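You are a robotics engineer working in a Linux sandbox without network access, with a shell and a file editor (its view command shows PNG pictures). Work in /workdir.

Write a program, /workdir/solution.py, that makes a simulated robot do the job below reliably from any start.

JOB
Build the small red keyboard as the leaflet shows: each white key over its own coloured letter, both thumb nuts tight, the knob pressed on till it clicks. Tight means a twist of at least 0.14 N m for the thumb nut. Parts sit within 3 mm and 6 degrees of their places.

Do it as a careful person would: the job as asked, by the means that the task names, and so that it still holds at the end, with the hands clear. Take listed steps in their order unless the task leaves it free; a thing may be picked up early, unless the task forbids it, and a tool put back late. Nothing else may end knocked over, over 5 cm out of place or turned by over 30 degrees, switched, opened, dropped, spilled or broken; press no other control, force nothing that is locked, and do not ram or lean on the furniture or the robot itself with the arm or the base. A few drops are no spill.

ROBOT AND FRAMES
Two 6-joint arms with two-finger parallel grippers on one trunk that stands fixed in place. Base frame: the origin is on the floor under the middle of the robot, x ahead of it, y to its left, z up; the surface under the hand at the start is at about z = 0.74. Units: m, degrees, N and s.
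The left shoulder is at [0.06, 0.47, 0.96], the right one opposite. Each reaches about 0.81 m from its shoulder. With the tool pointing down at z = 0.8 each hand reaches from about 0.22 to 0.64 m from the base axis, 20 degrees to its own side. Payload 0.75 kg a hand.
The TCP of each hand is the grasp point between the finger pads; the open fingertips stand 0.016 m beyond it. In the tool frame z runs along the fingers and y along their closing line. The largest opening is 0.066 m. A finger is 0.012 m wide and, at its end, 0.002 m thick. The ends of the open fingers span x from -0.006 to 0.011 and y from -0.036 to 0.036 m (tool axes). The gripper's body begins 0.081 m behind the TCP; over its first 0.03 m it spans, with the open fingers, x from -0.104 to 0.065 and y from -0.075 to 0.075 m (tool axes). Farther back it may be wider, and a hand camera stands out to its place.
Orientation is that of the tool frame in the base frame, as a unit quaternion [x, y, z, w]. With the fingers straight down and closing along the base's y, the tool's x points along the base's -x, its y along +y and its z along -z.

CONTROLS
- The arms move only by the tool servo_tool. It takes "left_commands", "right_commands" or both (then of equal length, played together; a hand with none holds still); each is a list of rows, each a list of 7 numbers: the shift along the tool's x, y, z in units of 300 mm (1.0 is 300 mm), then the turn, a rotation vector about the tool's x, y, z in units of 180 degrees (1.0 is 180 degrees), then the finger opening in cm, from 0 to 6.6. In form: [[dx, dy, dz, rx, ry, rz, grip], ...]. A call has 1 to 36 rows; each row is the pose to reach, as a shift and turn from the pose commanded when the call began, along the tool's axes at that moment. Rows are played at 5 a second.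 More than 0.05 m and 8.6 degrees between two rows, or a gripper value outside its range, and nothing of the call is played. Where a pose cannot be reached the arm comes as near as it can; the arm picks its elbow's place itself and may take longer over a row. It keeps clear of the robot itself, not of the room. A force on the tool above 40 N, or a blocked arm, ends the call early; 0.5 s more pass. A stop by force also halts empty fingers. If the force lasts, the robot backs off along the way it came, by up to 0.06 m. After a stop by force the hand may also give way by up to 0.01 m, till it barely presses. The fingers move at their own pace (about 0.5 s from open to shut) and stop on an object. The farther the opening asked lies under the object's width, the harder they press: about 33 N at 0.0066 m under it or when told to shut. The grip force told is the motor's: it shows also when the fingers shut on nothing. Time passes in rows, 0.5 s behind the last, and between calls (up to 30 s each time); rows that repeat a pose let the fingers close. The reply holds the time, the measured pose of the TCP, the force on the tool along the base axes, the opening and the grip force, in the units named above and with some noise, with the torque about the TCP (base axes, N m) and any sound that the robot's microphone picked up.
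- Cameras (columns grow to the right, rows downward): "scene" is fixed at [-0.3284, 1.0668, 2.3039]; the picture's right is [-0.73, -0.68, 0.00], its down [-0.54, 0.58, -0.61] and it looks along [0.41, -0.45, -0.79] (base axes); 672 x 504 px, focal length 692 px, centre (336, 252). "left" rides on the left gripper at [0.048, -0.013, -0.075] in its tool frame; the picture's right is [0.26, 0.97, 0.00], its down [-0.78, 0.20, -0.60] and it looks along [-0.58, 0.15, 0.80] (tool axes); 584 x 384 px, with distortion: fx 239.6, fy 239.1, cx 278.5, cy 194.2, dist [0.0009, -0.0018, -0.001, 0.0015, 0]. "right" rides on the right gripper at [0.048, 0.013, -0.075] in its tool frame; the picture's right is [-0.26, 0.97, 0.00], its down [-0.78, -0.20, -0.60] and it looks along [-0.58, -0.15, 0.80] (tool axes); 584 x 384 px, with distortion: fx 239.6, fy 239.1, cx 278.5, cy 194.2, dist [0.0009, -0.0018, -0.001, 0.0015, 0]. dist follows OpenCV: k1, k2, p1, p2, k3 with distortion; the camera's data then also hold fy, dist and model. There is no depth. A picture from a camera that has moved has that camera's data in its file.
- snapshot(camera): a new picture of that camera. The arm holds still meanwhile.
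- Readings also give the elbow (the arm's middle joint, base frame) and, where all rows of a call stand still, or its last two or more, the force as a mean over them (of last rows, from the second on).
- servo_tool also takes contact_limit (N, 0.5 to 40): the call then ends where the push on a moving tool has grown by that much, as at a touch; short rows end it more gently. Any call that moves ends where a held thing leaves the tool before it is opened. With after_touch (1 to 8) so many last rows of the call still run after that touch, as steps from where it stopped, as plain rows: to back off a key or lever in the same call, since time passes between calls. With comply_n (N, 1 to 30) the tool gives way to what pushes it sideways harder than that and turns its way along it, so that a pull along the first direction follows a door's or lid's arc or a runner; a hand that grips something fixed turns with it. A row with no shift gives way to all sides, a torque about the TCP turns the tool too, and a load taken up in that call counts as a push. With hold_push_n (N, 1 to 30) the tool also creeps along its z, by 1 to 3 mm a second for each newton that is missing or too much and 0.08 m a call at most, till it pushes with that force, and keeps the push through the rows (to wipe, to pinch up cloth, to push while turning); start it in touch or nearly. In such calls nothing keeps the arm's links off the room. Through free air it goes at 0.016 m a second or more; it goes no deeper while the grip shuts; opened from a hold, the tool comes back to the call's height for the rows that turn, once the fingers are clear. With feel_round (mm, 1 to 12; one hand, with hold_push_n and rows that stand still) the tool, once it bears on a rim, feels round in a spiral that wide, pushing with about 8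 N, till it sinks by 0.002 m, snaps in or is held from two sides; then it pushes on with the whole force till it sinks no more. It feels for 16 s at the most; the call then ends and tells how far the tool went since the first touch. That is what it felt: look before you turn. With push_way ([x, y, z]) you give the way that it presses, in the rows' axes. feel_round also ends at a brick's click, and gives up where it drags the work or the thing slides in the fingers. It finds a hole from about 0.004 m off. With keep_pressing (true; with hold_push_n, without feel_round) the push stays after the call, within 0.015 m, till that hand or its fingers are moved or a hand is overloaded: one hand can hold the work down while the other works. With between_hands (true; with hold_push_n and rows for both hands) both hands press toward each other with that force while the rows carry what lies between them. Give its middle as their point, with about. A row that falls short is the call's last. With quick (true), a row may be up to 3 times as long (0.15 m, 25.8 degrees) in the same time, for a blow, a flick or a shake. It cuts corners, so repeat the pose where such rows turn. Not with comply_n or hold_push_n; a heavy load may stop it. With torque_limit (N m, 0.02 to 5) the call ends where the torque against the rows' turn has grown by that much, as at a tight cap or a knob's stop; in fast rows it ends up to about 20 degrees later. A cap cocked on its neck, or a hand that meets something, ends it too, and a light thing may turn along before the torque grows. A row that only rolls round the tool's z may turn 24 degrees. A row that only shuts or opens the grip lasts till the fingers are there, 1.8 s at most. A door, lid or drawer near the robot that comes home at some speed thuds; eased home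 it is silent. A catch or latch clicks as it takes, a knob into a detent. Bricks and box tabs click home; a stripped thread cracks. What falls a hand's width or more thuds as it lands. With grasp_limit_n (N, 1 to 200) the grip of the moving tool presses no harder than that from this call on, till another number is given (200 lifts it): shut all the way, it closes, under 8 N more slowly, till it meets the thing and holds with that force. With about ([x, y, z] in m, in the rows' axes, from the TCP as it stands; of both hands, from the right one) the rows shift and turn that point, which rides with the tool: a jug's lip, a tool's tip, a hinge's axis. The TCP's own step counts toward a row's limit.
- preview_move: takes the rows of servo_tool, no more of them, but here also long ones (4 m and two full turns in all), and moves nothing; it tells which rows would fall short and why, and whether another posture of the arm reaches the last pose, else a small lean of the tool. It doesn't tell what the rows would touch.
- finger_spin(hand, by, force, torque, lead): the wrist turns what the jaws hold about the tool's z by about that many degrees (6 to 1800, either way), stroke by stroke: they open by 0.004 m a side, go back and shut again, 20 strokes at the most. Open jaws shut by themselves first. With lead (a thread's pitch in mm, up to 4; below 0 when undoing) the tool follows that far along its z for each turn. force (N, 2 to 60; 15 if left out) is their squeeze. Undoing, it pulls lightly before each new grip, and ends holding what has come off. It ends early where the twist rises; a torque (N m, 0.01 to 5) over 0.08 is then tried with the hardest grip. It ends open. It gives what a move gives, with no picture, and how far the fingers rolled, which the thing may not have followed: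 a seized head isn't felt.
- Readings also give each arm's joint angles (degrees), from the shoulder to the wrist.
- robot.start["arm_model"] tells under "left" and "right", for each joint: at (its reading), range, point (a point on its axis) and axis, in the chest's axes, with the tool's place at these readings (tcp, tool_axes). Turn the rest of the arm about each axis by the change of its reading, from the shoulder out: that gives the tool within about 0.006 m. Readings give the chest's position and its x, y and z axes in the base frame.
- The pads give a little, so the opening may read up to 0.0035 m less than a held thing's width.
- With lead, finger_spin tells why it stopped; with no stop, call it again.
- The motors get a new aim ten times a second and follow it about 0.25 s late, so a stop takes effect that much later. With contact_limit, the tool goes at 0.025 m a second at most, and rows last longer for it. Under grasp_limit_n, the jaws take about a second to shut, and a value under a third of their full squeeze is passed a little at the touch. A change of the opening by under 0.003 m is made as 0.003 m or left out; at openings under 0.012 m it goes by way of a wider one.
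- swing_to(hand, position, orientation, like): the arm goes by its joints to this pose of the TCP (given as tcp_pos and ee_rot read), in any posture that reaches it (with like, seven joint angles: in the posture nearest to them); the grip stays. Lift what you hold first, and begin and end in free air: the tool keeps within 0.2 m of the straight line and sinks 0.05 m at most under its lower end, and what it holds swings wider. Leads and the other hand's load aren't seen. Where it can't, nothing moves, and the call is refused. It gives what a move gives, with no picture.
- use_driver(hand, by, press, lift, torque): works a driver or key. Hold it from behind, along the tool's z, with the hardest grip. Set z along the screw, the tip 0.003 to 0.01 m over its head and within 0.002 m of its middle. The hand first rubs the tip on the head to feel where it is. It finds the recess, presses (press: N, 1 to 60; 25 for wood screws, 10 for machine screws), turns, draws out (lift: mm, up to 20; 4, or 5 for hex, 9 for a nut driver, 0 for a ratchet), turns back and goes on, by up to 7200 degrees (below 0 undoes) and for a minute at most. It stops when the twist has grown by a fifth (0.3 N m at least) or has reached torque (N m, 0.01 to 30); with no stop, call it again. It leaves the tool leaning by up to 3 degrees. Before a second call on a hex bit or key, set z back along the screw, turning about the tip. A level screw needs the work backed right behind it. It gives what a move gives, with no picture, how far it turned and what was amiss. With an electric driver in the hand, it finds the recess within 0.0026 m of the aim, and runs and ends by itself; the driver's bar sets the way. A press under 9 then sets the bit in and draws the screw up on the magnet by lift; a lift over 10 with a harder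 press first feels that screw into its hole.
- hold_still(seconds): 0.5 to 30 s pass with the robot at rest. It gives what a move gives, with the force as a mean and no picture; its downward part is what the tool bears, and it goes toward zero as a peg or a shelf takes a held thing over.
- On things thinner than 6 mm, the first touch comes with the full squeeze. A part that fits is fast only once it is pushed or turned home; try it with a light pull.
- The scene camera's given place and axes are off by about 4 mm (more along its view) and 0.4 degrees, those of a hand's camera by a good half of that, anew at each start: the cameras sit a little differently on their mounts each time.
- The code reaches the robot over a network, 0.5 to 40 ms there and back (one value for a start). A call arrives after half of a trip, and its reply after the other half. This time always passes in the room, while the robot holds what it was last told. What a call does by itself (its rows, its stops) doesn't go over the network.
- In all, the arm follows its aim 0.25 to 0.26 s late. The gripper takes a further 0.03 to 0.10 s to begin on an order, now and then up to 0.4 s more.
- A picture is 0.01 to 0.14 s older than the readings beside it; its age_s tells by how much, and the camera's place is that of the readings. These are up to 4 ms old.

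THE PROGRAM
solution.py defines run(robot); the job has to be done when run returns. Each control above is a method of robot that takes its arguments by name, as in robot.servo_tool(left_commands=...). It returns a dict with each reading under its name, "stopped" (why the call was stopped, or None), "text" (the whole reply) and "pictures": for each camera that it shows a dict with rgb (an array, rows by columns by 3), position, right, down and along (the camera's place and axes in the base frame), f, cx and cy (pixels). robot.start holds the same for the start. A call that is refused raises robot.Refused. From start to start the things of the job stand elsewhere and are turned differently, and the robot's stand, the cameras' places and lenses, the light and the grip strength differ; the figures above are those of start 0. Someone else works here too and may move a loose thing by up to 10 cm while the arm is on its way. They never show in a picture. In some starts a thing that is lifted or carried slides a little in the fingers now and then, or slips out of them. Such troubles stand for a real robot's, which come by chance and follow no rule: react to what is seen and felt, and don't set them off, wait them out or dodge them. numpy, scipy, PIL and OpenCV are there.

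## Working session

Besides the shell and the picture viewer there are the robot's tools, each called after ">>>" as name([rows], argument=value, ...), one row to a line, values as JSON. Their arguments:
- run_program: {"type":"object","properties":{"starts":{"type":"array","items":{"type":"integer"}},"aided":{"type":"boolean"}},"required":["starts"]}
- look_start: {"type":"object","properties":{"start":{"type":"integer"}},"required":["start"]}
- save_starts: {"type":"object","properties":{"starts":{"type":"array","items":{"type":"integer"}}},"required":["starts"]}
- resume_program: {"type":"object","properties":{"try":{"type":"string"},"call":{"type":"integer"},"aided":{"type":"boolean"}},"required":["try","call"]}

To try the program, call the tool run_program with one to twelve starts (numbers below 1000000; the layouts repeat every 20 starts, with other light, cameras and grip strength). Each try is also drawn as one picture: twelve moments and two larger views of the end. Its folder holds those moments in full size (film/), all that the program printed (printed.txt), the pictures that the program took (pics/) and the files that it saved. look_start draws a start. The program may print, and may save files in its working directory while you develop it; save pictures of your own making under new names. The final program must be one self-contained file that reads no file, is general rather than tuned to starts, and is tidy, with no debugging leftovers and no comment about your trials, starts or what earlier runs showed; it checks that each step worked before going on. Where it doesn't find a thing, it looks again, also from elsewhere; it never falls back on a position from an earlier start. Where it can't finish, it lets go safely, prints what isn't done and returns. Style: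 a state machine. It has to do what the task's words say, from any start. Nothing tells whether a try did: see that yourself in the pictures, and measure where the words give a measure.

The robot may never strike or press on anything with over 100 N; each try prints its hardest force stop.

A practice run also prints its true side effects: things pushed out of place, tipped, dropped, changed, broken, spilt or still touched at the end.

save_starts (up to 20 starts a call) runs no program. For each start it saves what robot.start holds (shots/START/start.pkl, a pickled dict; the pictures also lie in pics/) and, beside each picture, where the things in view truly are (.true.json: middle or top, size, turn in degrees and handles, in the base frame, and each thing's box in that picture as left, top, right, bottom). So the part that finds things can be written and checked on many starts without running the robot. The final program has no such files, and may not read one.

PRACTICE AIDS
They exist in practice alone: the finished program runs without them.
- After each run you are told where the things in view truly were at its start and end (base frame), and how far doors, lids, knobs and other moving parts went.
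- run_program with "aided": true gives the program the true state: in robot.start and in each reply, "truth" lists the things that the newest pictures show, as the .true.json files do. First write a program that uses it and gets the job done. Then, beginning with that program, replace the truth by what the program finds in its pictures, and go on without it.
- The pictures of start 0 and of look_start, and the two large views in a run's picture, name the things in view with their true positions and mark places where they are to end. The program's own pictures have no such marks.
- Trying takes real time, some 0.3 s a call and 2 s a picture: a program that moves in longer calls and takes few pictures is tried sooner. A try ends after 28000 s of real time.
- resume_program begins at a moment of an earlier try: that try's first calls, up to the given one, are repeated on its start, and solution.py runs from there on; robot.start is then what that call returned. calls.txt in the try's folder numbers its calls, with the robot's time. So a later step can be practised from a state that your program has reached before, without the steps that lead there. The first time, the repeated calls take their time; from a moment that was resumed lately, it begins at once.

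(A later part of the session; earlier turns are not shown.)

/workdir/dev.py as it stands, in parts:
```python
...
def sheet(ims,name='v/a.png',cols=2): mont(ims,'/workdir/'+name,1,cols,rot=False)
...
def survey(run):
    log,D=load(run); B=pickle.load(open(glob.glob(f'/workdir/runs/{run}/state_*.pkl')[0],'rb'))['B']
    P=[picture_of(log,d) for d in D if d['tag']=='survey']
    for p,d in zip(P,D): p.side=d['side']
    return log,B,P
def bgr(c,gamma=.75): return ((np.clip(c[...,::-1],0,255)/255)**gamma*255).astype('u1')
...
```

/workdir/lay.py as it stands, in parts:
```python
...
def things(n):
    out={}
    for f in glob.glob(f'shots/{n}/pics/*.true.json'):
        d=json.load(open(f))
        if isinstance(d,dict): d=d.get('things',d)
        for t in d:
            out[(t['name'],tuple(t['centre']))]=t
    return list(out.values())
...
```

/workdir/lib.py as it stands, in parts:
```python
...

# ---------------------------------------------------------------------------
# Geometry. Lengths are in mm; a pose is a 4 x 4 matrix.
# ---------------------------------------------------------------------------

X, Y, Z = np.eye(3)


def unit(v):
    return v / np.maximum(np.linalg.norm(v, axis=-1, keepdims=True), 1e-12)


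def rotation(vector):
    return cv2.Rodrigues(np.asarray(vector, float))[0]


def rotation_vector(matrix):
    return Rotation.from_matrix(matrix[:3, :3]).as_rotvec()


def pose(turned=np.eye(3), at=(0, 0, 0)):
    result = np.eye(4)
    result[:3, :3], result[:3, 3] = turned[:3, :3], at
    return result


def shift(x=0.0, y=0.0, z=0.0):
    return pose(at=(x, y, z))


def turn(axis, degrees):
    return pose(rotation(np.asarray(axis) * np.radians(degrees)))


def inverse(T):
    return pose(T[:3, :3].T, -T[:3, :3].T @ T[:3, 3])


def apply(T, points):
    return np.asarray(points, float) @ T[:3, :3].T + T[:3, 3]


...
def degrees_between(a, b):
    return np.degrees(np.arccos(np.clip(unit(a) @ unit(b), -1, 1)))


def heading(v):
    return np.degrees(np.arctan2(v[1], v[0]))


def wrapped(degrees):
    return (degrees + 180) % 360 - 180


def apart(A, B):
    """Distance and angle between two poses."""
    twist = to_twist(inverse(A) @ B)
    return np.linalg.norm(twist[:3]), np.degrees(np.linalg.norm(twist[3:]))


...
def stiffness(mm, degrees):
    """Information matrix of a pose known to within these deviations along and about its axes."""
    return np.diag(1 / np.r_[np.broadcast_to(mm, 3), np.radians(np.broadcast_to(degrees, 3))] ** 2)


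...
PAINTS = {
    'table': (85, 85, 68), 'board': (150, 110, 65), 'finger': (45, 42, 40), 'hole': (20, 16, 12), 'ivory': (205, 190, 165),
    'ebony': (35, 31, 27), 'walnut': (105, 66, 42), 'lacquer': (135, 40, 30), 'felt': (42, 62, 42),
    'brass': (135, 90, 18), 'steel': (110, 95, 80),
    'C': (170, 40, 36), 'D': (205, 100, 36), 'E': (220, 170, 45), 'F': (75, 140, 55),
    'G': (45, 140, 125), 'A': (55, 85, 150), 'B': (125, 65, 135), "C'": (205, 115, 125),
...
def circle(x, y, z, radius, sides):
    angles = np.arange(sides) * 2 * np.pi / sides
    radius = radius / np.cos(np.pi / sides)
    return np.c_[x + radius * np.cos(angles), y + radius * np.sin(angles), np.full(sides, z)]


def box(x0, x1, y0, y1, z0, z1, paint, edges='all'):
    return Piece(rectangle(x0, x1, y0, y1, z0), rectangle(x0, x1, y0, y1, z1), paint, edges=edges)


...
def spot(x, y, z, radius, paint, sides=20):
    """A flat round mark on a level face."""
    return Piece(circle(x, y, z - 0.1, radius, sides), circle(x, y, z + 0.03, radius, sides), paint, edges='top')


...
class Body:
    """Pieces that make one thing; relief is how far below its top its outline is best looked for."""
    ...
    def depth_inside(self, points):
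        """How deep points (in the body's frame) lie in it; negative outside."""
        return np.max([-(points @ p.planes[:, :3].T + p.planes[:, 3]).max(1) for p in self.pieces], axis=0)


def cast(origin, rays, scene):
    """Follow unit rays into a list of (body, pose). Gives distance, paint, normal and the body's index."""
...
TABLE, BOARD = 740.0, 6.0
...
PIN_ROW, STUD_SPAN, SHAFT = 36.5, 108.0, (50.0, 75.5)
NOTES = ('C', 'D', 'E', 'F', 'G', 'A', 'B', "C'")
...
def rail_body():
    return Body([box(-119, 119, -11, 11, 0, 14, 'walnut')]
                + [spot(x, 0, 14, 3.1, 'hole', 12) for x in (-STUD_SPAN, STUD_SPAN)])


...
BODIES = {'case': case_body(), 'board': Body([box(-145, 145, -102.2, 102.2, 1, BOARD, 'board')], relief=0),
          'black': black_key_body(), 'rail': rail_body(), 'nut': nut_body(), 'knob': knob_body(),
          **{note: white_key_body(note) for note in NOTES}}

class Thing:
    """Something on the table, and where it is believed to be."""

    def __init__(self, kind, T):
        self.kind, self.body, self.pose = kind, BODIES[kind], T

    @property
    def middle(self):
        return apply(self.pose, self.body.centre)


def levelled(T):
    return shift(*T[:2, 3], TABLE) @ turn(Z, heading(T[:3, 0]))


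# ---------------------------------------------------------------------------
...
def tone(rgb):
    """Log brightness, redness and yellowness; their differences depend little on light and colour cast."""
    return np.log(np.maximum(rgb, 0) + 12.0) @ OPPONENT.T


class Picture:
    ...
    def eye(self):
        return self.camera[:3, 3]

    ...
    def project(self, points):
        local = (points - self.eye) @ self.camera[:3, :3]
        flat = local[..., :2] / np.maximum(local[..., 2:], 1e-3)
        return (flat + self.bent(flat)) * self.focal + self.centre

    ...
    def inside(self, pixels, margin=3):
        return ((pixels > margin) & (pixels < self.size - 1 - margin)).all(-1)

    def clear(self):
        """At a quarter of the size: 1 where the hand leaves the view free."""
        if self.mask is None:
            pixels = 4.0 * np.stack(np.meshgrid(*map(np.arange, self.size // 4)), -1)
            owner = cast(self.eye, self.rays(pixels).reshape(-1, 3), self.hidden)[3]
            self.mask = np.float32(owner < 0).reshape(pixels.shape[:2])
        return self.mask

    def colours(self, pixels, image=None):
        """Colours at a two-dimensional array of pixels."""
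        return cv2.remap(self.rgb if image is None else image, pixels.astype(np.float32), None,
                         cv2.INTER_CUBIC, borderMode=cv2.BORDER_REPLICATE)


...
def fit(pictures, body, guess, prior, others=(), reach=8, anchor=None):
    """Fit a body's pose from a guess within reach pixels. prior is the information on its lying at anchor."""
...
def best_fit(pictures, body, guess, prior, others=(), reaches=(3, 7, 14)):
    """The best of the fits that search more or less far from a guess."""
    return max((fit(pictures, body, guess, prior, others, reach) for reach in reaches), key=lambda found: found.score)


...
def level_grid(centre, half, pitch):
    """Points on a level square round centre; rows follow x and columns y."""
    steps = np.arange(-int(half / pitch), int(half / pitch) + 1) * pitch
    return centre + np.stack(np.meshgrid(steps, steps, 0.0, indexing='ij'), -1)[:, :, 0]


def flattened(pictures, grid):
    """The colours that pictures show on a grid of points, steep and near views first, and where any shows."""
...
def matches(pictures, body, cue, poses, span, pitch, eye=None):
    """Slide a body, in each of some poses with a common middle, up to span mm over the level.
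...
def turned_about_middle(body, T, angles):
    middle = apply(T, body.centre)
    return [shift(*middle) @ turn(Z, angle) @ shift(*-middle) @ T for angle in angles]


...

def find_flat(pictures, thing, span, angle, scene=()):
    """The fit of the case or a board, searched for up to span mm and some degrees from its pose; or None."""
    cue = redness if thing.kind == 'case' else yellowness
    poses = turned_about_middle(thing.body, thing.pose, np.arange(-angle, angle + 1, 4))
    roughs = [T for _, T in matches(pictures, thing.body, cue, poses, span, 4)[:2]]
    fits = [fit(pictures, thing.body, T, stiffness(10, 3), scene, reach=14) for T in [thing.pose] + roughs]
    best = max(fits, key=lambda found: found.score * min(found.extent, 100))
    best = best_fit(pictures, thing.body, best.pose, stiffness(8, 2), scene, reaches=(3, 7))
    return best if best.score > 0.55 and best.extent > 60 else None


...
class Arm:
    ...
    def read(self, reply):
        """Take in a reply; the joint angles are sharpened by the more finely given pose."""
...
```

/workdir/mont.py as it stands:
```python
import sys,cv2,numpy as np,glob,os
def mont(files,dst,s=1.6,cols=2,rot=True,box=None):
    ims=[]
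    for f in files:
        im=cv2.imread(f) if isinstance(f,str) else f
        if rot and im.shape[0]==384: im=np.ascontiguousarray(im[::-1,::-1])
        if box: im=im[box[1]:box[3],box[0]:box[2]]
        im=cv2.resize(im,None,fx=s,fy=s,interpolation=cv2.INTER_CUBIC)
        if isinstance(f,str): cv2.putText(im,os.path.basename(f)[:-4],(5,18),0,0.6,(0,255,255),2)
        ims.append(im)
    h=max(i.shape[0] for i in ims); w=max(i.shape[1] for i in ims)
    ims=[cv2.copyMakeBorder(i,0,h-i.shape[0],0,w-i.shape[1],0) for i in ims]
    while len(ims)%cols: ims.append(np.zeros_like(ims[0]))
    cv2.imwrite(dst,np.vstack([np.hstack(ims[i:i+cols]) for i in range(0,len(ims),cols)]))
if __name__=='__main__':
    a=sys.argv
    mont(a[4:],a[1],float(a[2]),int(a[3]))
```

```bash
cd /workdir; python - <<'E'
s=open('src/25_parts.py').read()
s=s.replace("""    return Body([box(-119, 119, -11, 11, 0, 14, 'walnut')]
                + [spot(x, 0, 14, 3.1, 'hole', 12) for x in (-STUD_SPAN, STUD_SPAN)])""","""    return Body([box(-11, 11, -119, 119, 0, 14, 'walnut')]
                + [spot(0, y, 14, 3.1, 'hole', 12) for y in (-STUD_SPAN, STUD_SPAN)])""")
s=s.replace("""

class Thing:""","""
ROUND = ('nut', 'knob')


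class Thing:""")
s=s.replace("""        return apply(self.pose, self.body.centre)
""","""        return apply(self.pose, self.body.centre)

    def overlaps(self, other):
        return any(a.body.depth_inside(apply(inverse(a.pose) @ b.pose, b.body.points)).max() > 3
                   or a.body.depth_inside(apply(inverse(a.pose), [b.middle])).max() > 0
                   for a, b in ((self, other), (other, self)))
""")
open('src/25_parts.py','w').write(s)

s=open('src/45_search.py').read()
s=s[:s.index("def find_flat")]+'''def level_guesses(pictures, thing, cue, span, angle):
    """Where the case or a board seems to be, up to span mm and some degrees from its pose."""
    poses = turned_about_middle(thing.body, thing.pose, np.arange(-angle, angle + 1, 4))
    return [thing.pose] + [T for _, T in matches(pictures, thing.body, cue, poses, span, 4)[:2]]


def aim_guesses(picture, T):
    """Where a pose would seem to be if the camera were aimed somewhat otherwise than it reads."""
    return [picture.camera @ turn(X, up) @ turn(Y, across) @ inverse(picture.camera) @ T
            for up, across in product(np.arange(-7.5, 8, 2.5), repeat=2)]


def find_case(picture, guesses, scene=()):
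    """The case's fit from the best of some guesses, or None."""
    fits = [fit([picture], BODIES['case'], T, stiffness(15, 3), scene, reach=12) for T in guesses]
    best = max(fits, key=lambda found: found.score * min(found.extent, 100))
    best = best_fit([picture], BODIES['case'], best.pose, stiffness(8, 2), scene)
    return best if best.score > 0.62 and best.extent > 60 else None


'''
open('src/45_search.py','w').write(s)

open('src/47_detect.py','w').write('''# ---------------------------------------------------------------------------
# Finding the loose parts.
# ---------------------------------------------------------------------------

FAMILIES = ((NOTES, 'D', blue_light), (('black',), 'black', blue_light), (('rail',), 'rail', redness),
            (('nut',), 'nut', yellowness), (('knob',), 'knob', blue_light))
LYING = stiffness(6, 6)
BELIEVABLE = 0.5


def best_views(pictures, body, T, count):
    """The pictures that show most of a body, and that from nearest."""
    def worth(picture):
        points = apply(T, body.points[::4])
        pixels = picture.project(points)
        showing = picture.inside(pixels) & (picture.colours(pixels[None] / 4, picture.clear())[0] > 0.5)
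        return (showing / np.linalg.norm(points - picture.eye, axis=1) ** 2).sum()

    return sorted(pictures, key=worth, reverse=True)[:count]


def hue_agreement(pictures, kind, T, scene):
    """From 0 to 1: how well a white key's disc has its note's hue."""
    if kind not in NOTES:
        return 1.0
    points = apply(T, np.vstack([circle(0, -53.5, 20.1, 6.2, 12), circle(0, -32, 20.1, 6.2, 12)]))
    contrasts = []
    for picture in pictures:
        pixels, sight = picture.project(points), points - picture.eye
        free = cast(picture.eye, unit(sight), list(scene) + picture.hidden)[0] > np.linalg.norm(sight, axis=1) - 2
        free = (free & picture.inside(pixels) & (unit(sight) @ T[:3, 2] < -0.25)).reshape(2, -1)
        if free.sum(1).min() > 4:
            disc, ivory = tone(picture.colours(pixels.reshape(2, -1, 2)))[..., 1:]
            contrasts.append(np.median(disc[free[0]], axis=0) - np.median(ivory[free[1]], axis=0))
    if not contrasts:
        return 0.85
    seen, expected = np.mean(contrasts, axis=0), (tone(np.array(PAINTS[kind])) - tone(np.array(PAINTS['ivory'])))[1:]
    return np.exp(-(degrees_between(seen, expected) / 70) ** 2) * min(1, np.linalg.norm(seen) / 0.08)


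def fit_part(pictures, kind, guess, scene, prior=LYING, reaches=(9,)):
    """Fit a part in the best pictures; its score allows for the colour of its disc."""
    pictures = best_views(pictures, BODIES[kind], guess, 3)
    found = best_fit(pictures, BODIES[kind], guess, prior, scene, reaches)
    found.score *= hue_agreement(pictures, kind, found.pose, scene) * min(1, found.extent / 12)
    return found


def resting(kind, xy, height, turned):
    """The pose in which a part, so turned, has its middle over a point and its lowest corner at a height."""
    body = BODIES[kind]
    T = turned @ shift(*-body.centre)
    return shift(*xy, height - apply(T, body.corners)[:, 2].min()) @ T


def attitudes(kind, yaw, toppled):
    """The ways in which a part whose outline points along yaw may lie."""
    if kind in ROUND:
        return [turn(Z, a) @ turn(Y, 90) for a in range(0, 360, 30)] + [turn(Y, 180)] if toppled else [np.eye(4)]
    return [turn(Z, yaw + a) @ turn(Y, b) for a in (0, 180) for b in ((90, -90, 180) if toppled else (0,))]


def detect(pictures, wanted, centre, span, known, ground):
    """Search round a point for some kinds of parts, beside the known things. ground gives the surface's height."""
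    wanted, found = list(wanted), []
    for toppled in (False, True):
        for kinds, sample, cue in FAMILIES:
            count = sum(kind in kinds for kind in wanted)
            if not count:
                continue
            scene = [(thing.body, thing.pose) for thing in known + found]
            poses = [resting(sample, centre[:2], TABLE + BOARD, turn(Z, a))
                     for a in ((0,) if sample in ROUND else range(0, 180, 6))]
            tried, options = [], []
            for likeness, T in matches(pictures, BODIES[sample], cue, poses, span, 2):
                rough = Thing(sample, T)
                if len(tried) >= count + 4 or likeness < 0.3:
                    break
                if not any(rough.overlaps(other) for other in known + found + tried):
                    tried.append(rough)
                    for kind in set(kinds) & set(wanted):
                        for turned in attitudes(kind, heading(T[:3, 0]), toppled):
                            guess = resting(kind, rough.middle[:2], ground(rough.middle), turned)
                            options.append((fit_part(pictures, kind, guess, scene), kind))
            for option, kind in sorted(options, key=lambda option: -option[0].score):
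                thing = Thing(kind, option.pose)
                if option.score > BELIEVABLE and kind in wanted and not any(map(thing.overlaps, known + found)):
                    wanted.remove(kind)
                    found.append(thing)
                    thing.score = option.score
                    thing.next = max([o.score for o, k in options if o is not option and (k != kind or kind == 'black' and apart(o.pose, option.pose)[1] > 90) and np.linalg.norm(o.pose[:3, 3] - option.pose[:3, 3]) < 30], default=0)
            log(toppled, sample, 'rest', np.array(sorted([o.score for o, k in options if not any(map(Thing(k, o.pose).overlaps, found))])[-2:]))
    return found


''')
E
cat > t_det.py <<'E'
from dev import *
import lib,lay
lib.log=lambda *a: print('    ',*a) if len(a[-1]) and a[-1].max()>.4 else None
KIT=list(NOTES)+['black']*5+['rail','nut','nut','knob']
def check(n,case,found,verbose=True):
    tr=lay.things(n%20); c=[t for t in tr if 'case' in t['name']][0]; G=shift(c['centre'][0]*1000,c['centre'][1]*1000,740)@turn(Z,c['yaw'])@inverse(case); out=[]
    for th in found:
        m=apply(G,th.middle); t=min(tr,key=lambda t:np.linalg.norm(np.array(t['centre'])*1000-m)); e=m-np.array(t['centre'])*1000
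        dy=wrapped(heading((G@th.pose)[:3,0])-t['yaw']) if th.kind not in('nut','knob','rail') else 0
        out.append('%s %.2f/%.2f'%(th.kind,getattr(th,'score',0),getattr(th,'next',0))+(' E%.0f'%np.linalg.norm(e) if 4<np.linalg.norm(e)<20 else '')+(' YAW%.0f'%dy if abs(dy)>3 else '')+(' t%.0f'%degrees_between(th.pose[:3,2],Z) if th.pose[2,2]<.997 else ''))
    print(n,len(found),' | '.join(out))
if __name__=='__main__':
  ims=[]
  for n in map(int,sys.argv[1:]):
    log,B,P=survey(f'022_start{n}'); t=time.time(); case=Thing('case',B.case)
    found=detect(P,KIT,B.case[:3,3],540,[case],lambda p:746); print('%.0fs'%(time.time()-t),end=' '); check(n,B.case,found)
E
python t_det.py 0 1 2 & python t_det.py 5 6 8; wait
```

```text
     False D rest [0.49 0.5 ]
     False black rest [0.58 0.59]
     False rail rest [0.61 0.61]
     False nut rest [0.51 0.51]
     False knob rest [0.49 0.5 ]
     True D rest [0.47 0.49]
66s 5 16 C' 0.83/0.44 | black 0.80/0.72 | black 0.73/0.68 t10 | black 0.69/0.63 YAW-19 t5 | black 0.67/0.57 YAW-6 t9 | black 0.59/0.57 YAW-180 t6 | rail 0.80/0.00 t18 | nut 0.72/0.00 | nut 0.68/0.00 | knob 0.82/0.00 | B 0.58/0.58 E18 YAW180 t178 | A 0.56/0.54 t77 | D 0.52/0.52 YAW-175 t118 | C 0.52/0.52 YAW180 t179 | E 0.52/0.52 t174 | F 0.51/0.56 YAW64 t84
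     False D rest [0.42 0.47]
     False black rest [0.51 0.55]
     False rail rest [0.66 0.66]
     False nut rest [0.56 0.6 ]
     False knob rest [0.47 0.48]
     True D rest [0.5  0.53]
     True knob rest [0.52 0.52]
64s 6 14 G 0.80/0.60 t10 | F 0.74/0.27 E7 | black 0.78/0.74 YAW43 t16 | black 0.64/0.58 YAW-137 t14 | black 0.64/0.54 E7 t6 | black 0.63/0.58 YAW-4 t6 | black 0.60/0.57 E14 t9 | rail 0.72/0.00 t16 | nut 0.63/0.00 | nut 0.62/0.00 E6 | C 0.58/0.53 YAW-180 t177 | A 0.54/0.53 E19 YAW169 t106 | E 0.52/0.53 YAW-166 t106 | knob 0.57/0.00 t77
     False black rest [0.49 0.5 ]
     False rail rest [0.64 0.64]
     False nut rest [0.57 0.6 ]
     False knob rest [0.46 0.46]
     True D rest [0.47 0.48]
66s 8 15 C' 0.81/0.50 t14 | A 0.71/0.53 | black 0.73/0.70 E4 t5 | black 0.71/0.67 E12 | black 0.68/0.63 E11 t9 | black 0.65/0.65 YAW178 t8 | black 0.51/0.39 YAW-93 t7 | rail 0.66/0.00 t16 | nut 0.81/0.00 | nut 0.71/0.00 E6 | knob 0.70/0.00 | C 0.54/0.54 YAW180 t177 | F 0.51/0.51 E19 YAW180 t178 | B 0.51/0.51 YAW180 t179 | G 0.50/0.50 E14 YAW13 t77
     False D rest [0.43 0.53]
     False black rest [0.51 0.52]
     False rail rest [0.69 0.69]
     False nut rest [0.4  0.58]
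     False knob rest [0.46 0.51]
     True D rest [0.49 0.49]
61s 0 16 G 0.80/0.54 | E 0.54/0.43 E19 YAW-179 t6 | C' 0.54/0.29 YAW178 t8 | black 0.77/0.72 E5 | black 0.75/0.73 t5 | black 0.68/0.63 t8 | black 0.62/0.62 E18 YAW-180 t15 | black 0.56/0.61 t11 | rail 0.74/0.00 | nut 0.84/0.00 | nut 0.65/0.00 | knob 0.75/0.00 | B 0.55/0.51 E19 YAW180 t179 | F 0.54/0.54 t179 | D 0.52/0.53 t96 | C 0.51/0.51 YAW-180 t179
     False D rest [0.36 0.41]
     False black rest [0.48 0.48]
     False rail rest [0.61 0.61]
     False nut rest [0.53 0.54]
     False knob rest [0.44 0.46]
     True D rest [0.48 0.55]
     True black rest [0.47 0.49]
65s 1 13 G 0.76/0.54 E4 t16 | F 0.70/0.28 E10 t26 | black 0.70/0.67 t5 | black 0.61/0.55 YAW-4 t5 | black 0.54/0.43 YAW-143 t18 | rail 0.69/0.00 t17 | nut 0.70/0.00 E10 t5 | nut 0.60/0.00 t5 | knob 0.54/0.00 t14 | C 0.59/0.52 E19 YAW-179 t179 | C' 0.54/0.50 t170 | E 0.52/0.52 YAW-179 t177 | black 0.61/0.55 E15 YAW-3 t86
     False D rest [0.44 0.45]
     False black rest [0.51 0.54]
     False rail rest [0.51 0.51]
     False nut rest [0.5  0.54]
     False knob rest [0.45 0.46]
     True D rest [0.46 0.49]
72s 2 15 G 0.52/0.41 YAW-175 t10 | black 0.77/0.69 t4 | black 0.75/0.71 YAW98 t12 | black 0.72/0.66 E4 t6 | black 0.58/0.56 YAW-82 t7 | black 0.57/0.50 YAW-93 t7 | rail 0.83/0.00 t20 | nut 0.76/0.00 t5 | nut 0.63/0.00 t5 | knob 0.76/0.00 t20 | C' 0.59/0.52 t177 | E 0.58/0.58 YAW180 t178 | B 0.56/0.56 E17 YAW-180 t179 | F 0.55/0.55 t178 | C 0.55/0.55 YAW-180 t179
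```

```bash
cd /workdir; cat > t_rough.py <<'E'
from dev import *
ims=[]
for n,x in ((0,-310),(1,310),(8,310),(6,-310),(6,310),(2,310)):
    log,B,P=survey(f'022_start{n}'); c=np.r_[apply(B.case,(x,0,0))[:2],766]; g=level_grid(c,230,.8); im=np.ascontiguousarray(bgr(flattened(P,g)[0])); t=time.time()
    for kind,cue,angs,k,col in (('D',blue_light,range(0,360,6),7,(0,0,255)),('black',blue_light,range(0,180,6),5,(255,0,0)),('rail',redness,range(0,180,4),2,(0,255,0)),('nut',yellowness,[0],4,(0,255,255)),('knob',blue_light,[0],0,(255,0,255))):
        b=BODIES[kind]; out=[]
        for l,T in matches(P,b,cue,[resting(kind,c[:2],746,turn(Z,a)) for a in angs],220,2):
            th=Thing(kind,T)
            if len(out)<k and not any(map(th.overlaps,out)):
                out.append(th); q=lambda p:np.int32(((apply(T,p)-g[0,0])/.8)[:,1::-1])
                for pc in b.pieces[:2]: cv2.polylines(im,[q(pc.upper)],True,col,1)
                cv2.putText(im,'%.0f'%(100*l),tuple(map(int,q([b.centre])[0])),0,.5,col,2)
    print(time.time()-t); ims.append(im)
sheet(ims,cols=3)
E
python t_rough.py
```

```text
2.124218463897705
2.1140599250793457
1.9325828552246094
2.362725019454956
2.450209379196167
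2.029738664627075
```

View /workdir/v/a.png

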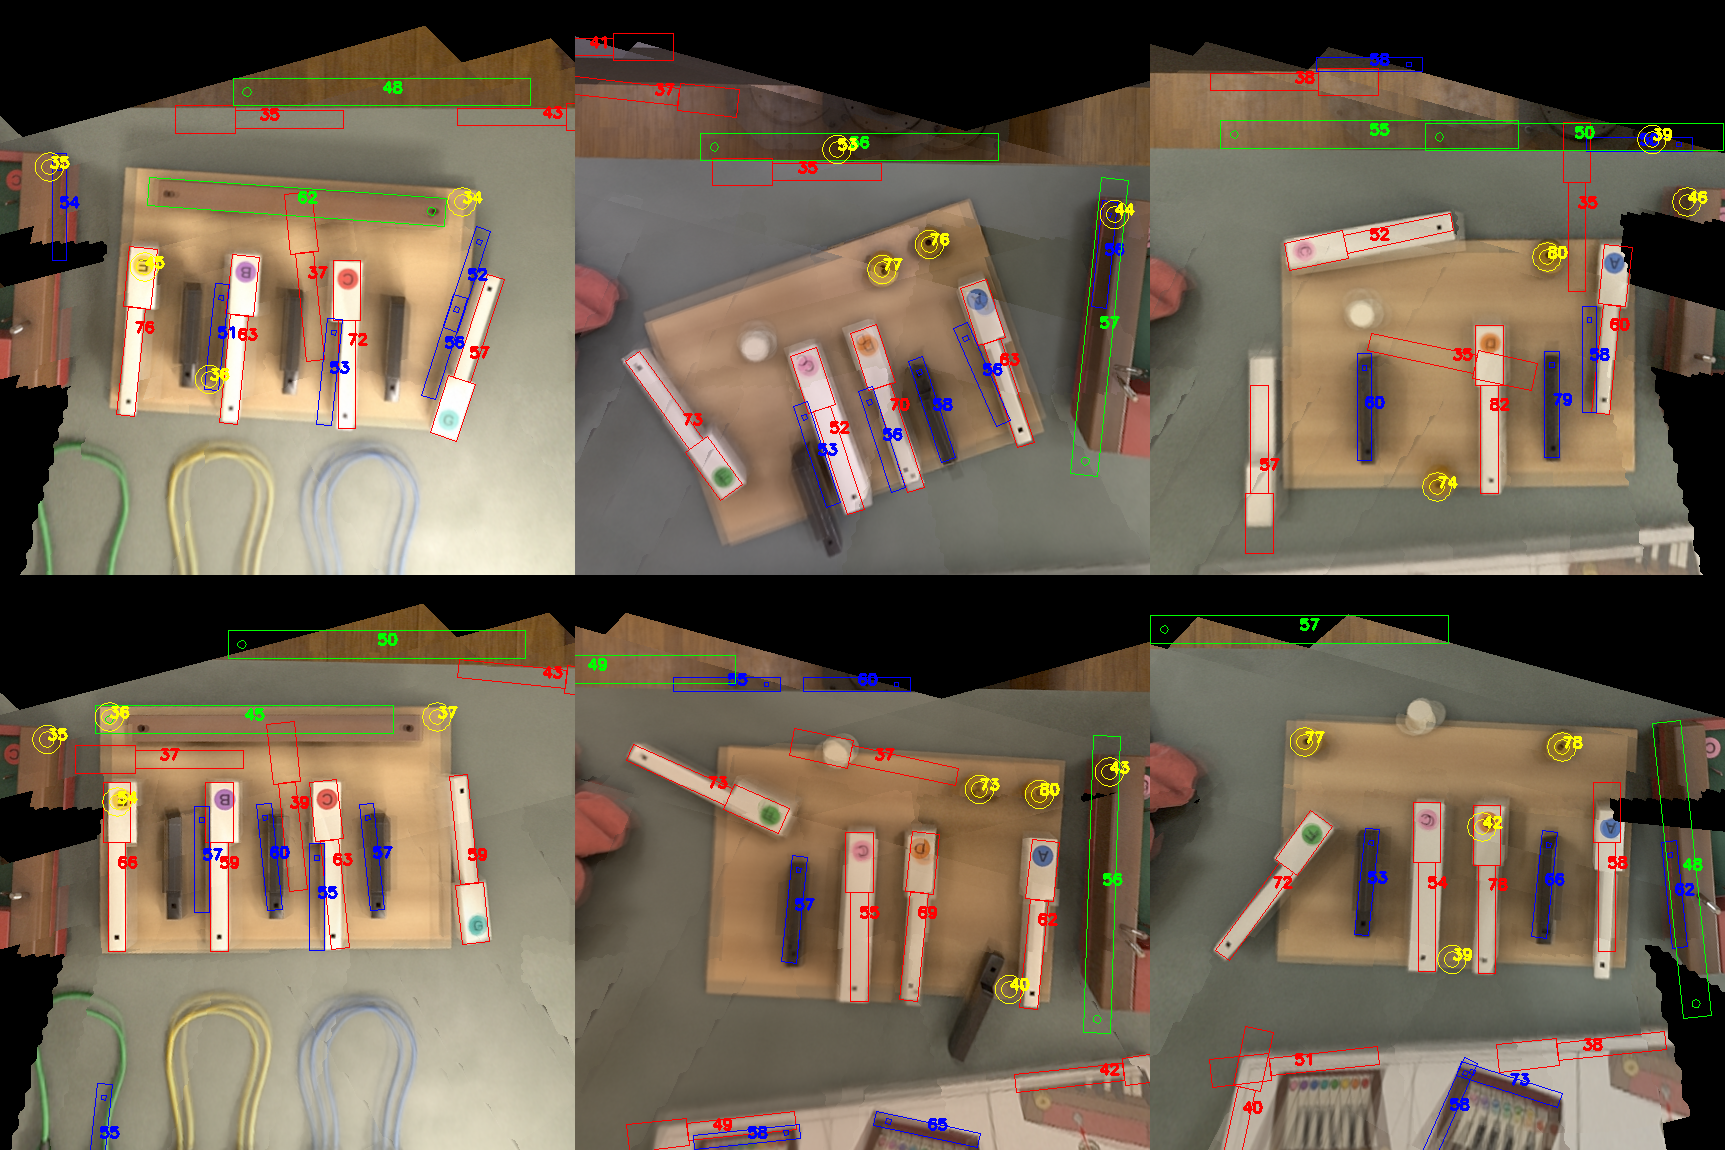

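```bash
cd /workdir; cat > t_col.py <<'E'
from dev import *
import lay
R={}
for n in range(9):
    log,B,P=survey(f'022_start{n}'); tr=lay.things(n); c=[t for t in tr if 'case' in t['name']][0]; G=B.case@inverse(shift(c['centre'][0]*1000,c['centre'][1]*1000,740)@turn(Z,c['yaw']))
    def col(pts):
        cc,s=flattened(P,np.array(pts,float)[None]); return np.median(tone(cc[0][s[0]]),0) if s.any() else np.full(3,np.nan)
    ref={}
    for sg in (-1,1):
        g=level_grid(np.r_[apply(B.case,(310*sg,0,0))[:2],746],90,4); t=tone(flattened(P,g)[0]).reshape(-1,3); t=t[t[:,2]>np.percentile(t[:,2],50)]; ref[sg]=np.median(t,0); R.setdefault('ref%d'%sg,[]).append(ref[sg])
        for X,Y in ((310*sg,165),(500*sg,0),(145*sg,0)): R.setdefault('table%d'%sg,[]).append(col(level_grid(apply(B.case,(X,Y,0)),8,2).reshape(-1,3))-ref[sg])
    for t in tr:
        m=apply(G,np.array(t['centre'])*1000); sg=1 if apply(inverse(B.case),m)[0]>0 else -1; s=np.array(t['size'])*1000; T=shift(*m)@turn(Z,t['yaw']+heading(G[:3,0]))
        if 'case' in t['name']: continue
        k='rail' if 'rail' in t['name'] else 'nut' if 'nut' in t['name'] else 'knob' if 'knob' in t['name'] else 'white' if s[1]>100 else 'black'
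        pts=[(x,0,7) for x in range(-80,80,10)] if k=='rail' else circle(0,0,6,6,8) if k in('nut','knob') else [(0,y,10) for y in range(-42,-22,2)] if k=='white' else [(0,y,15) for y in range(-30,15,3)]
        R.setdefault(k+str(sg),[]).append(col(apply(T,pts))-ref[sg])
for k,v in sorted(R.items()): v=np.array(v); print('%-8s'%k,len(v),'min',np.nanmin(v,0),'med',np.nanmedian(v,0),'max',np.nanmax(v,0))
E
python t_col.py
```

```text
black-1  27 min [-0.93 -0.11 -0.31] med [-0.72 -0.11 -0.29] max [-0.44 -0.09 -0.25]
black1   18 min [-1.12 -0.12 -0.32] med [-0.91 -0.1  -0.26] max [-0.62 -0.08 -0.19]
nut1     9 min [-0.62  0.01  0.51] med [-0.29  0.04  0.58] max [-0.13  0.08  0.76]
rail-1   9 min [-0.28  0.05 -0.06] med [-0.26  0.06 -0.03] max [-0.06  0.07 -0.01]
ref-1    9 min [4.61 0.13 0.35] med [4.82 0.18 0.41] max [4.87 0.2  0.43]
ref1     9 min [4.5  0.17 0.35] med [4.59 0.21 0.45] max [4.75 0.24 0.5 ]
table-1  27 min [-1.19 -0.17 -0.29] med [ 0.03 -0.16 -0.26] max [ 0.48 -0.03 -0.03]
table1   27 min [-0.74 -0.22 -0.37] med [-0.2  -0.18 -0.31] max [0.69 0.05 0.21]
white-1  36 min [ 0.53 -0.2  -0.43] med [ 0.63 -0.15 -0.3 ] max [ 0.92 -0.11 -0.25]
white1   36 min [-0.38 -0.18 -0.32] med [ 0.57 -0.13 -0.28] max [ 0.75 -0.12 -0.23]
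```

```bash
cd /workdir; ls; wc -l src/*.py; cat mk.sh; cat src/10_geometry.py src/20_shapes.py
```

```text
arm0.py
arm_old.py
ba.py
base0.py
cal0.py
casefit.pkl
casefit2.pkl
dev.py
fing0.py
frame.pkl
keyfit.pkl
kin0.py
lay.py
lib.py
mk.sh
mont.py
o2.py
o3.py
ortho.py
pics
rec.py
runs
sfm.py
sfm_obs.pkl
sfm_res.pkl
shots
sight.pkl
solution.py
src
start0
t_board.py
t_built.py
t_cal.py
t_cal2.py
t_cal3.py
t_cal4.py
t_cal5.py
t_cal6.py
t_case.py
t_case2.py
t_col.py
t_det.py
t_ease.py
t_find.py
t_id.py
t_keys.py
t_lag.py
t_mos.py
t_r.py
t_rc.py
t_rough.py
t_show.py
up.py
v
x_common.py
x_fine.py
x_id.py
x_keys.py
x_nut1.py
x_nut2.py
x_nut3.py
x_nut4.py
x_survey.py
   85 src/10_geometry.py
  123 src/20_shapes.py
   82 src/25_parts.py
  175 src/40_vision.py
  102 src/45_search.py
   95 src/47_detect.py
  239 src/50_arm.py
   45 src/55_calibration.py
   88 src/60_bench.py
 1034 total
#!/bin/bash
# development build: modules + an experiment + the recorder
cd /workdir; cat src/[0-9]*.py "$@" rec.py > solution.py; python -c "import ast;ast.parse(open('solution.py').read())"
from itertools import product

import cv2
import numpy as np
from scipy import ndimage
from scipy.optimize import least_squares
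from scipy.spatial import ConvexHull
from scipy.spatial.transform import Rotation

# ---------------------------------------------------------------------------
# Geometry. Lengths are in mm; a pose is a 4 x 4 matrix.
# ---------------------------------------------------------------------------

X, Y, Z = np.eye(3)


def unit(v):
    return v / np.maximum(np.linalg.norm(v, axis=-1, keepdims=True), 1e-12)


def rotation(vector):
    return cv2.Rodrigues(np.asarray(vector, float))[0]


def rotation_vector(matrix):
    return Rotation.from_matrix(matrix[:3, :3]).as_rotvec()


def pose(turned=np.eye(3), at=(0, 0, 0)):
    result = np.eye(4)
    result[:3, :3], result[:3, 3] = turned[:3, :3], at
    return result


def shift(x=0.0, y=0.0, z=0.0):
    return pose(at=(x, y, z))


def turn(axis, degrees):
    return pose(rotation(np.asarray(axis) * np.radians(degrees)))


def inverse(T):
    return pose(T[:3, :3].T, -T[:3, :3].T @ T[:3, 3])


def apply(T, points):
    return np.asarray(points, float) @ T[:3, :3].T + T[:3, 3]


def from_twist(twist):
    return pose(rotation(twist[3:]), twist[:3])


def to_twist(T):
    return np.r_[T[:3, 3], rotation_vector(T)]


def degrees_between(a, b):
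    return np.degrees(np.arccos(np.clip(unit(a) @ unit(b), -1, 1)))


def heading(v):
    return np.degrees(np.arctan2(v[1], v[0]))


def wrapped(degrees):
    return (degrees + 180) % 360 - 180


def apart(A, B):
    """Distance and angle between two poses."""
    twist = to_twist(inverse(A) @ B)
    return np.linalg.norm(twist[:3]), np.degrees(np.linalg.norm(twist[3:]))


def between(A, B, share):
    return A @ from_twist(share * to_twist(inverse(A) @ B))


def stiffness(mm, degrees):
    """Information matrix of a pose known to within these deviations along and about its axes."""
    return np.diag(1 / np.r_[np.broadcast_to(mm, 3), np.radians(np.broadcast_to(degrees, 3))] ** 2)


# ---------------------------------------------------------------------------
# Shapes: bodies made of convex pieces, with points along their edges.
# ---------------------------------------------------------------------------

PAINTS = {
    'table': (85, 85, 68), 'board': (150, 110, 65), 'finger': (45, 42, 40), 'hole': (20, 16, 12), 'ivory': (205, 190, 165),
    'ebony': (35, 31, 27), 'walnut': (105, 66, 42), 'lacquer': (135, 40, 30), 'felt': (42, 62, 42),
    'brass': (135, 90, 18), 'steel': (110, 95, 80),
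    'C': (170, 40, 36), 'D': (205, 100, 36), 'E': (220, 170, 45), 'F': (75, 140, 55),
    'G': (45, 140, 125), 'A': (55, 85, 150), 'B': (125, 65, 135), "C'": (205, 115, 125),
}
PAINT_INDEX = {name: i for i, name in enumerate(PAINTS)}
PAINT_COLOURS = np.array(list(PAINTS.values()), float)
EDGE_SPACING = 2.5


class Piece:
    """A convex solid between two rings of corners, both counter-clockwise seen from the upper one."""

    def __init__(self, lower, upper, paint, round_=False, edges='all'):
        self.lower, self.upper = np.asarray(lower, float), np.asarray(upper, float)
        self.paint, self.round, self.edges = paint, round_, edges
        self.corners = np.vstack([self.lower, self.upper])
        planes = ConvexHull(self.corners).equations
        self.planes = planes[np.unique(planes.round(4) + 0.0, axis=0, return_index=True)[1]]
        self.middle = self.corners.mean(0)
        self.radius = np.linalg.norm(self.corners - self.middle, axis=1).max()

    def moved(self, T):
        return Piece(apply(T, self.lower), apply(T, self.upper), self.paint, self.round, self.edges)

    def edge_points(self):
        """Rows of point, direction, the normals of both faces, whether it shows only as outline, length, size."""
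        if self.edges is None:
            return []
        low, up = self.lower, self.upper
        next_low, next_up = np.roll(low, -1, 0), np.roll(up, -1, 0)
        sides = unit(np.cross(next_up - low, up - next_low))
        top, bottom = unit(np.cross(up, next_up).sum(0)), -unit(np.cross(low, next_low).sum(0))
        lines = []
        for i, side in enumerate(sides):
            lines.append((up[i], next_up[i], top, side if self.edges == 'all' else top, False))
            if self.edges == 'all':
                lines += [(low[i], next_low[i], bottom, side, False), (low[i], up[i], sides[i - 1], side, self.round)]
        rows = []
        for a, b, one, other, outline in lines:
            length = np.linalg.norm(b - a)
            count = int(length / EDGE_SPACING + 0.73) or 1
            rows += [np.r_[a + (b - a) * (k + 0.5) / count, (b - a) / length, one, other, outline, length / count,
                           self.radius] for k in range(count)]
        return rows


def rectangle(x0, x1, y0, y1, z):
    return [(x0, y0, z), (x1, y0, z), (x1, y1, z), (x0, y1, z)]


def circle(x, y, z, radius, sides):
    angles = np.arange(sides) * 2 * np.pi / sides
    radius = radius / np.cos(np.pi / sides)
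    return np.c_[x + radius * np.cos(angles), y + radius * np.sin(angles), np.full(sides, z)]


def box(x0, x1, y0, y1, z0, z1, paint, edges='all'):
    return Piece(rectangle(x0, x1, y0, y1, z0), rectangle(x0, x1, y0, y1, z1), paint, edges=edges)


def cone(x, y, z0, z1, r0, r1, paint, sides=24):
    return Piece(circle(x, y, z0, r0, sides), circle(x, y, z1, r1, sides), paint, round_=True)


def spot(x, y, z, radius, paint, sides=20):
    """A flat round mark on a level face."""
    return Piece(circle(x, y, z - 0.1, radius, sides), circle(x, y, z + 0.03, radius, sides), paint, edges='top')


def square_spot(x, y, z, half, paint):
    return box(x - half, x + half, y - half, y + half, z - 0.1, z + 0.03, paint, edges='top')


class Body:
    """Pieces that make one thing; relief is how far below its top its outline is best looked for."""

    def __init__(self, pieces, relief=2.0):
        self.pieces, self.relief = list(pieces), relief
        rows = np.array([row for piece in self.pieces for row in piece.edge_points()]).reshape(-1, 15)
        self.points, self.directions = rows[:, 0:3], rows[:, 3:6]
        self.normals = rows[:, 6:12].reshape(-1, 2, 3)
        self.outline, self.lengths, self.tiny = rows[:, 12] > 0, rows[:, 13], rows[:, 14] < 2
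        self.corners = np.vstack([piece.corners for piece in self.pieces])
        self.low, self.high = self.corners.min(0), self.corners.max(0)
        self.centre = (self.low + self.high) / 2
        self.middles = np.array([piece.middle for piece in self.pieces])
        self.radii = np.array([piece.radius for piece in self.pieces])

    def depth_inside(self, points):
        """How deep points (in the body's frame) lie in it; negative outside."""
        return np.max([-(points @ p.planes[:, :3].T + p.planes[:, 3]).max(1) for p in self.pieces], axis=0)


def cast(origin, rays, scene):
    """Follow unit rays into a list of (body, pose). Gives distance, paint, normal and the body's index."""
    distance, paint = np.full(len(rays), np.inf), np.zeros(len(rays), int)
    normal, owner = np.zeros((len(rays), 3)), np.full(len(rays), -1)
    for index, (body, T) in enumerate(scene):
        start, ways = apply(inverse(T), origin), rays @ T[:3, :3]
        offsets = body.middles - start
        near = (offsets ** 2).sum(1)[:, None] - (offsets @ ways.T) ** 2 < body.radii[:, None] ** 2
        for piece, chosen in zip(body.pieces, near):
            chosen = np.flatnonzero(chosen)
            if not len(chosen):
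                continue
            slope = ways[chosen] @ piece.planes[:, :3].T + 1e-12
            reach = -(piece.planes[:, :3] @ start + piece.planes[:, 3]) / slope
            entering = np.where(slope < 0, reach, -np.inf)
            face, entry = entering.argmax(1), entering.max(1)
            hit = (entry > 0) & (entry < np.where(slope > 0, reach, np.inf).min(1)) & (entry < distance[chosen])
            chosen = chosen[hit]
            distance[chosen], paint[chosen], owner[chosen] = entry[hit], PAINT_INDEX[piece.paint], index
            normal[chosen] = piece.planes[face[hit], :3] @ T[:3, :3].T
    return distance, paint, normal, owner
```

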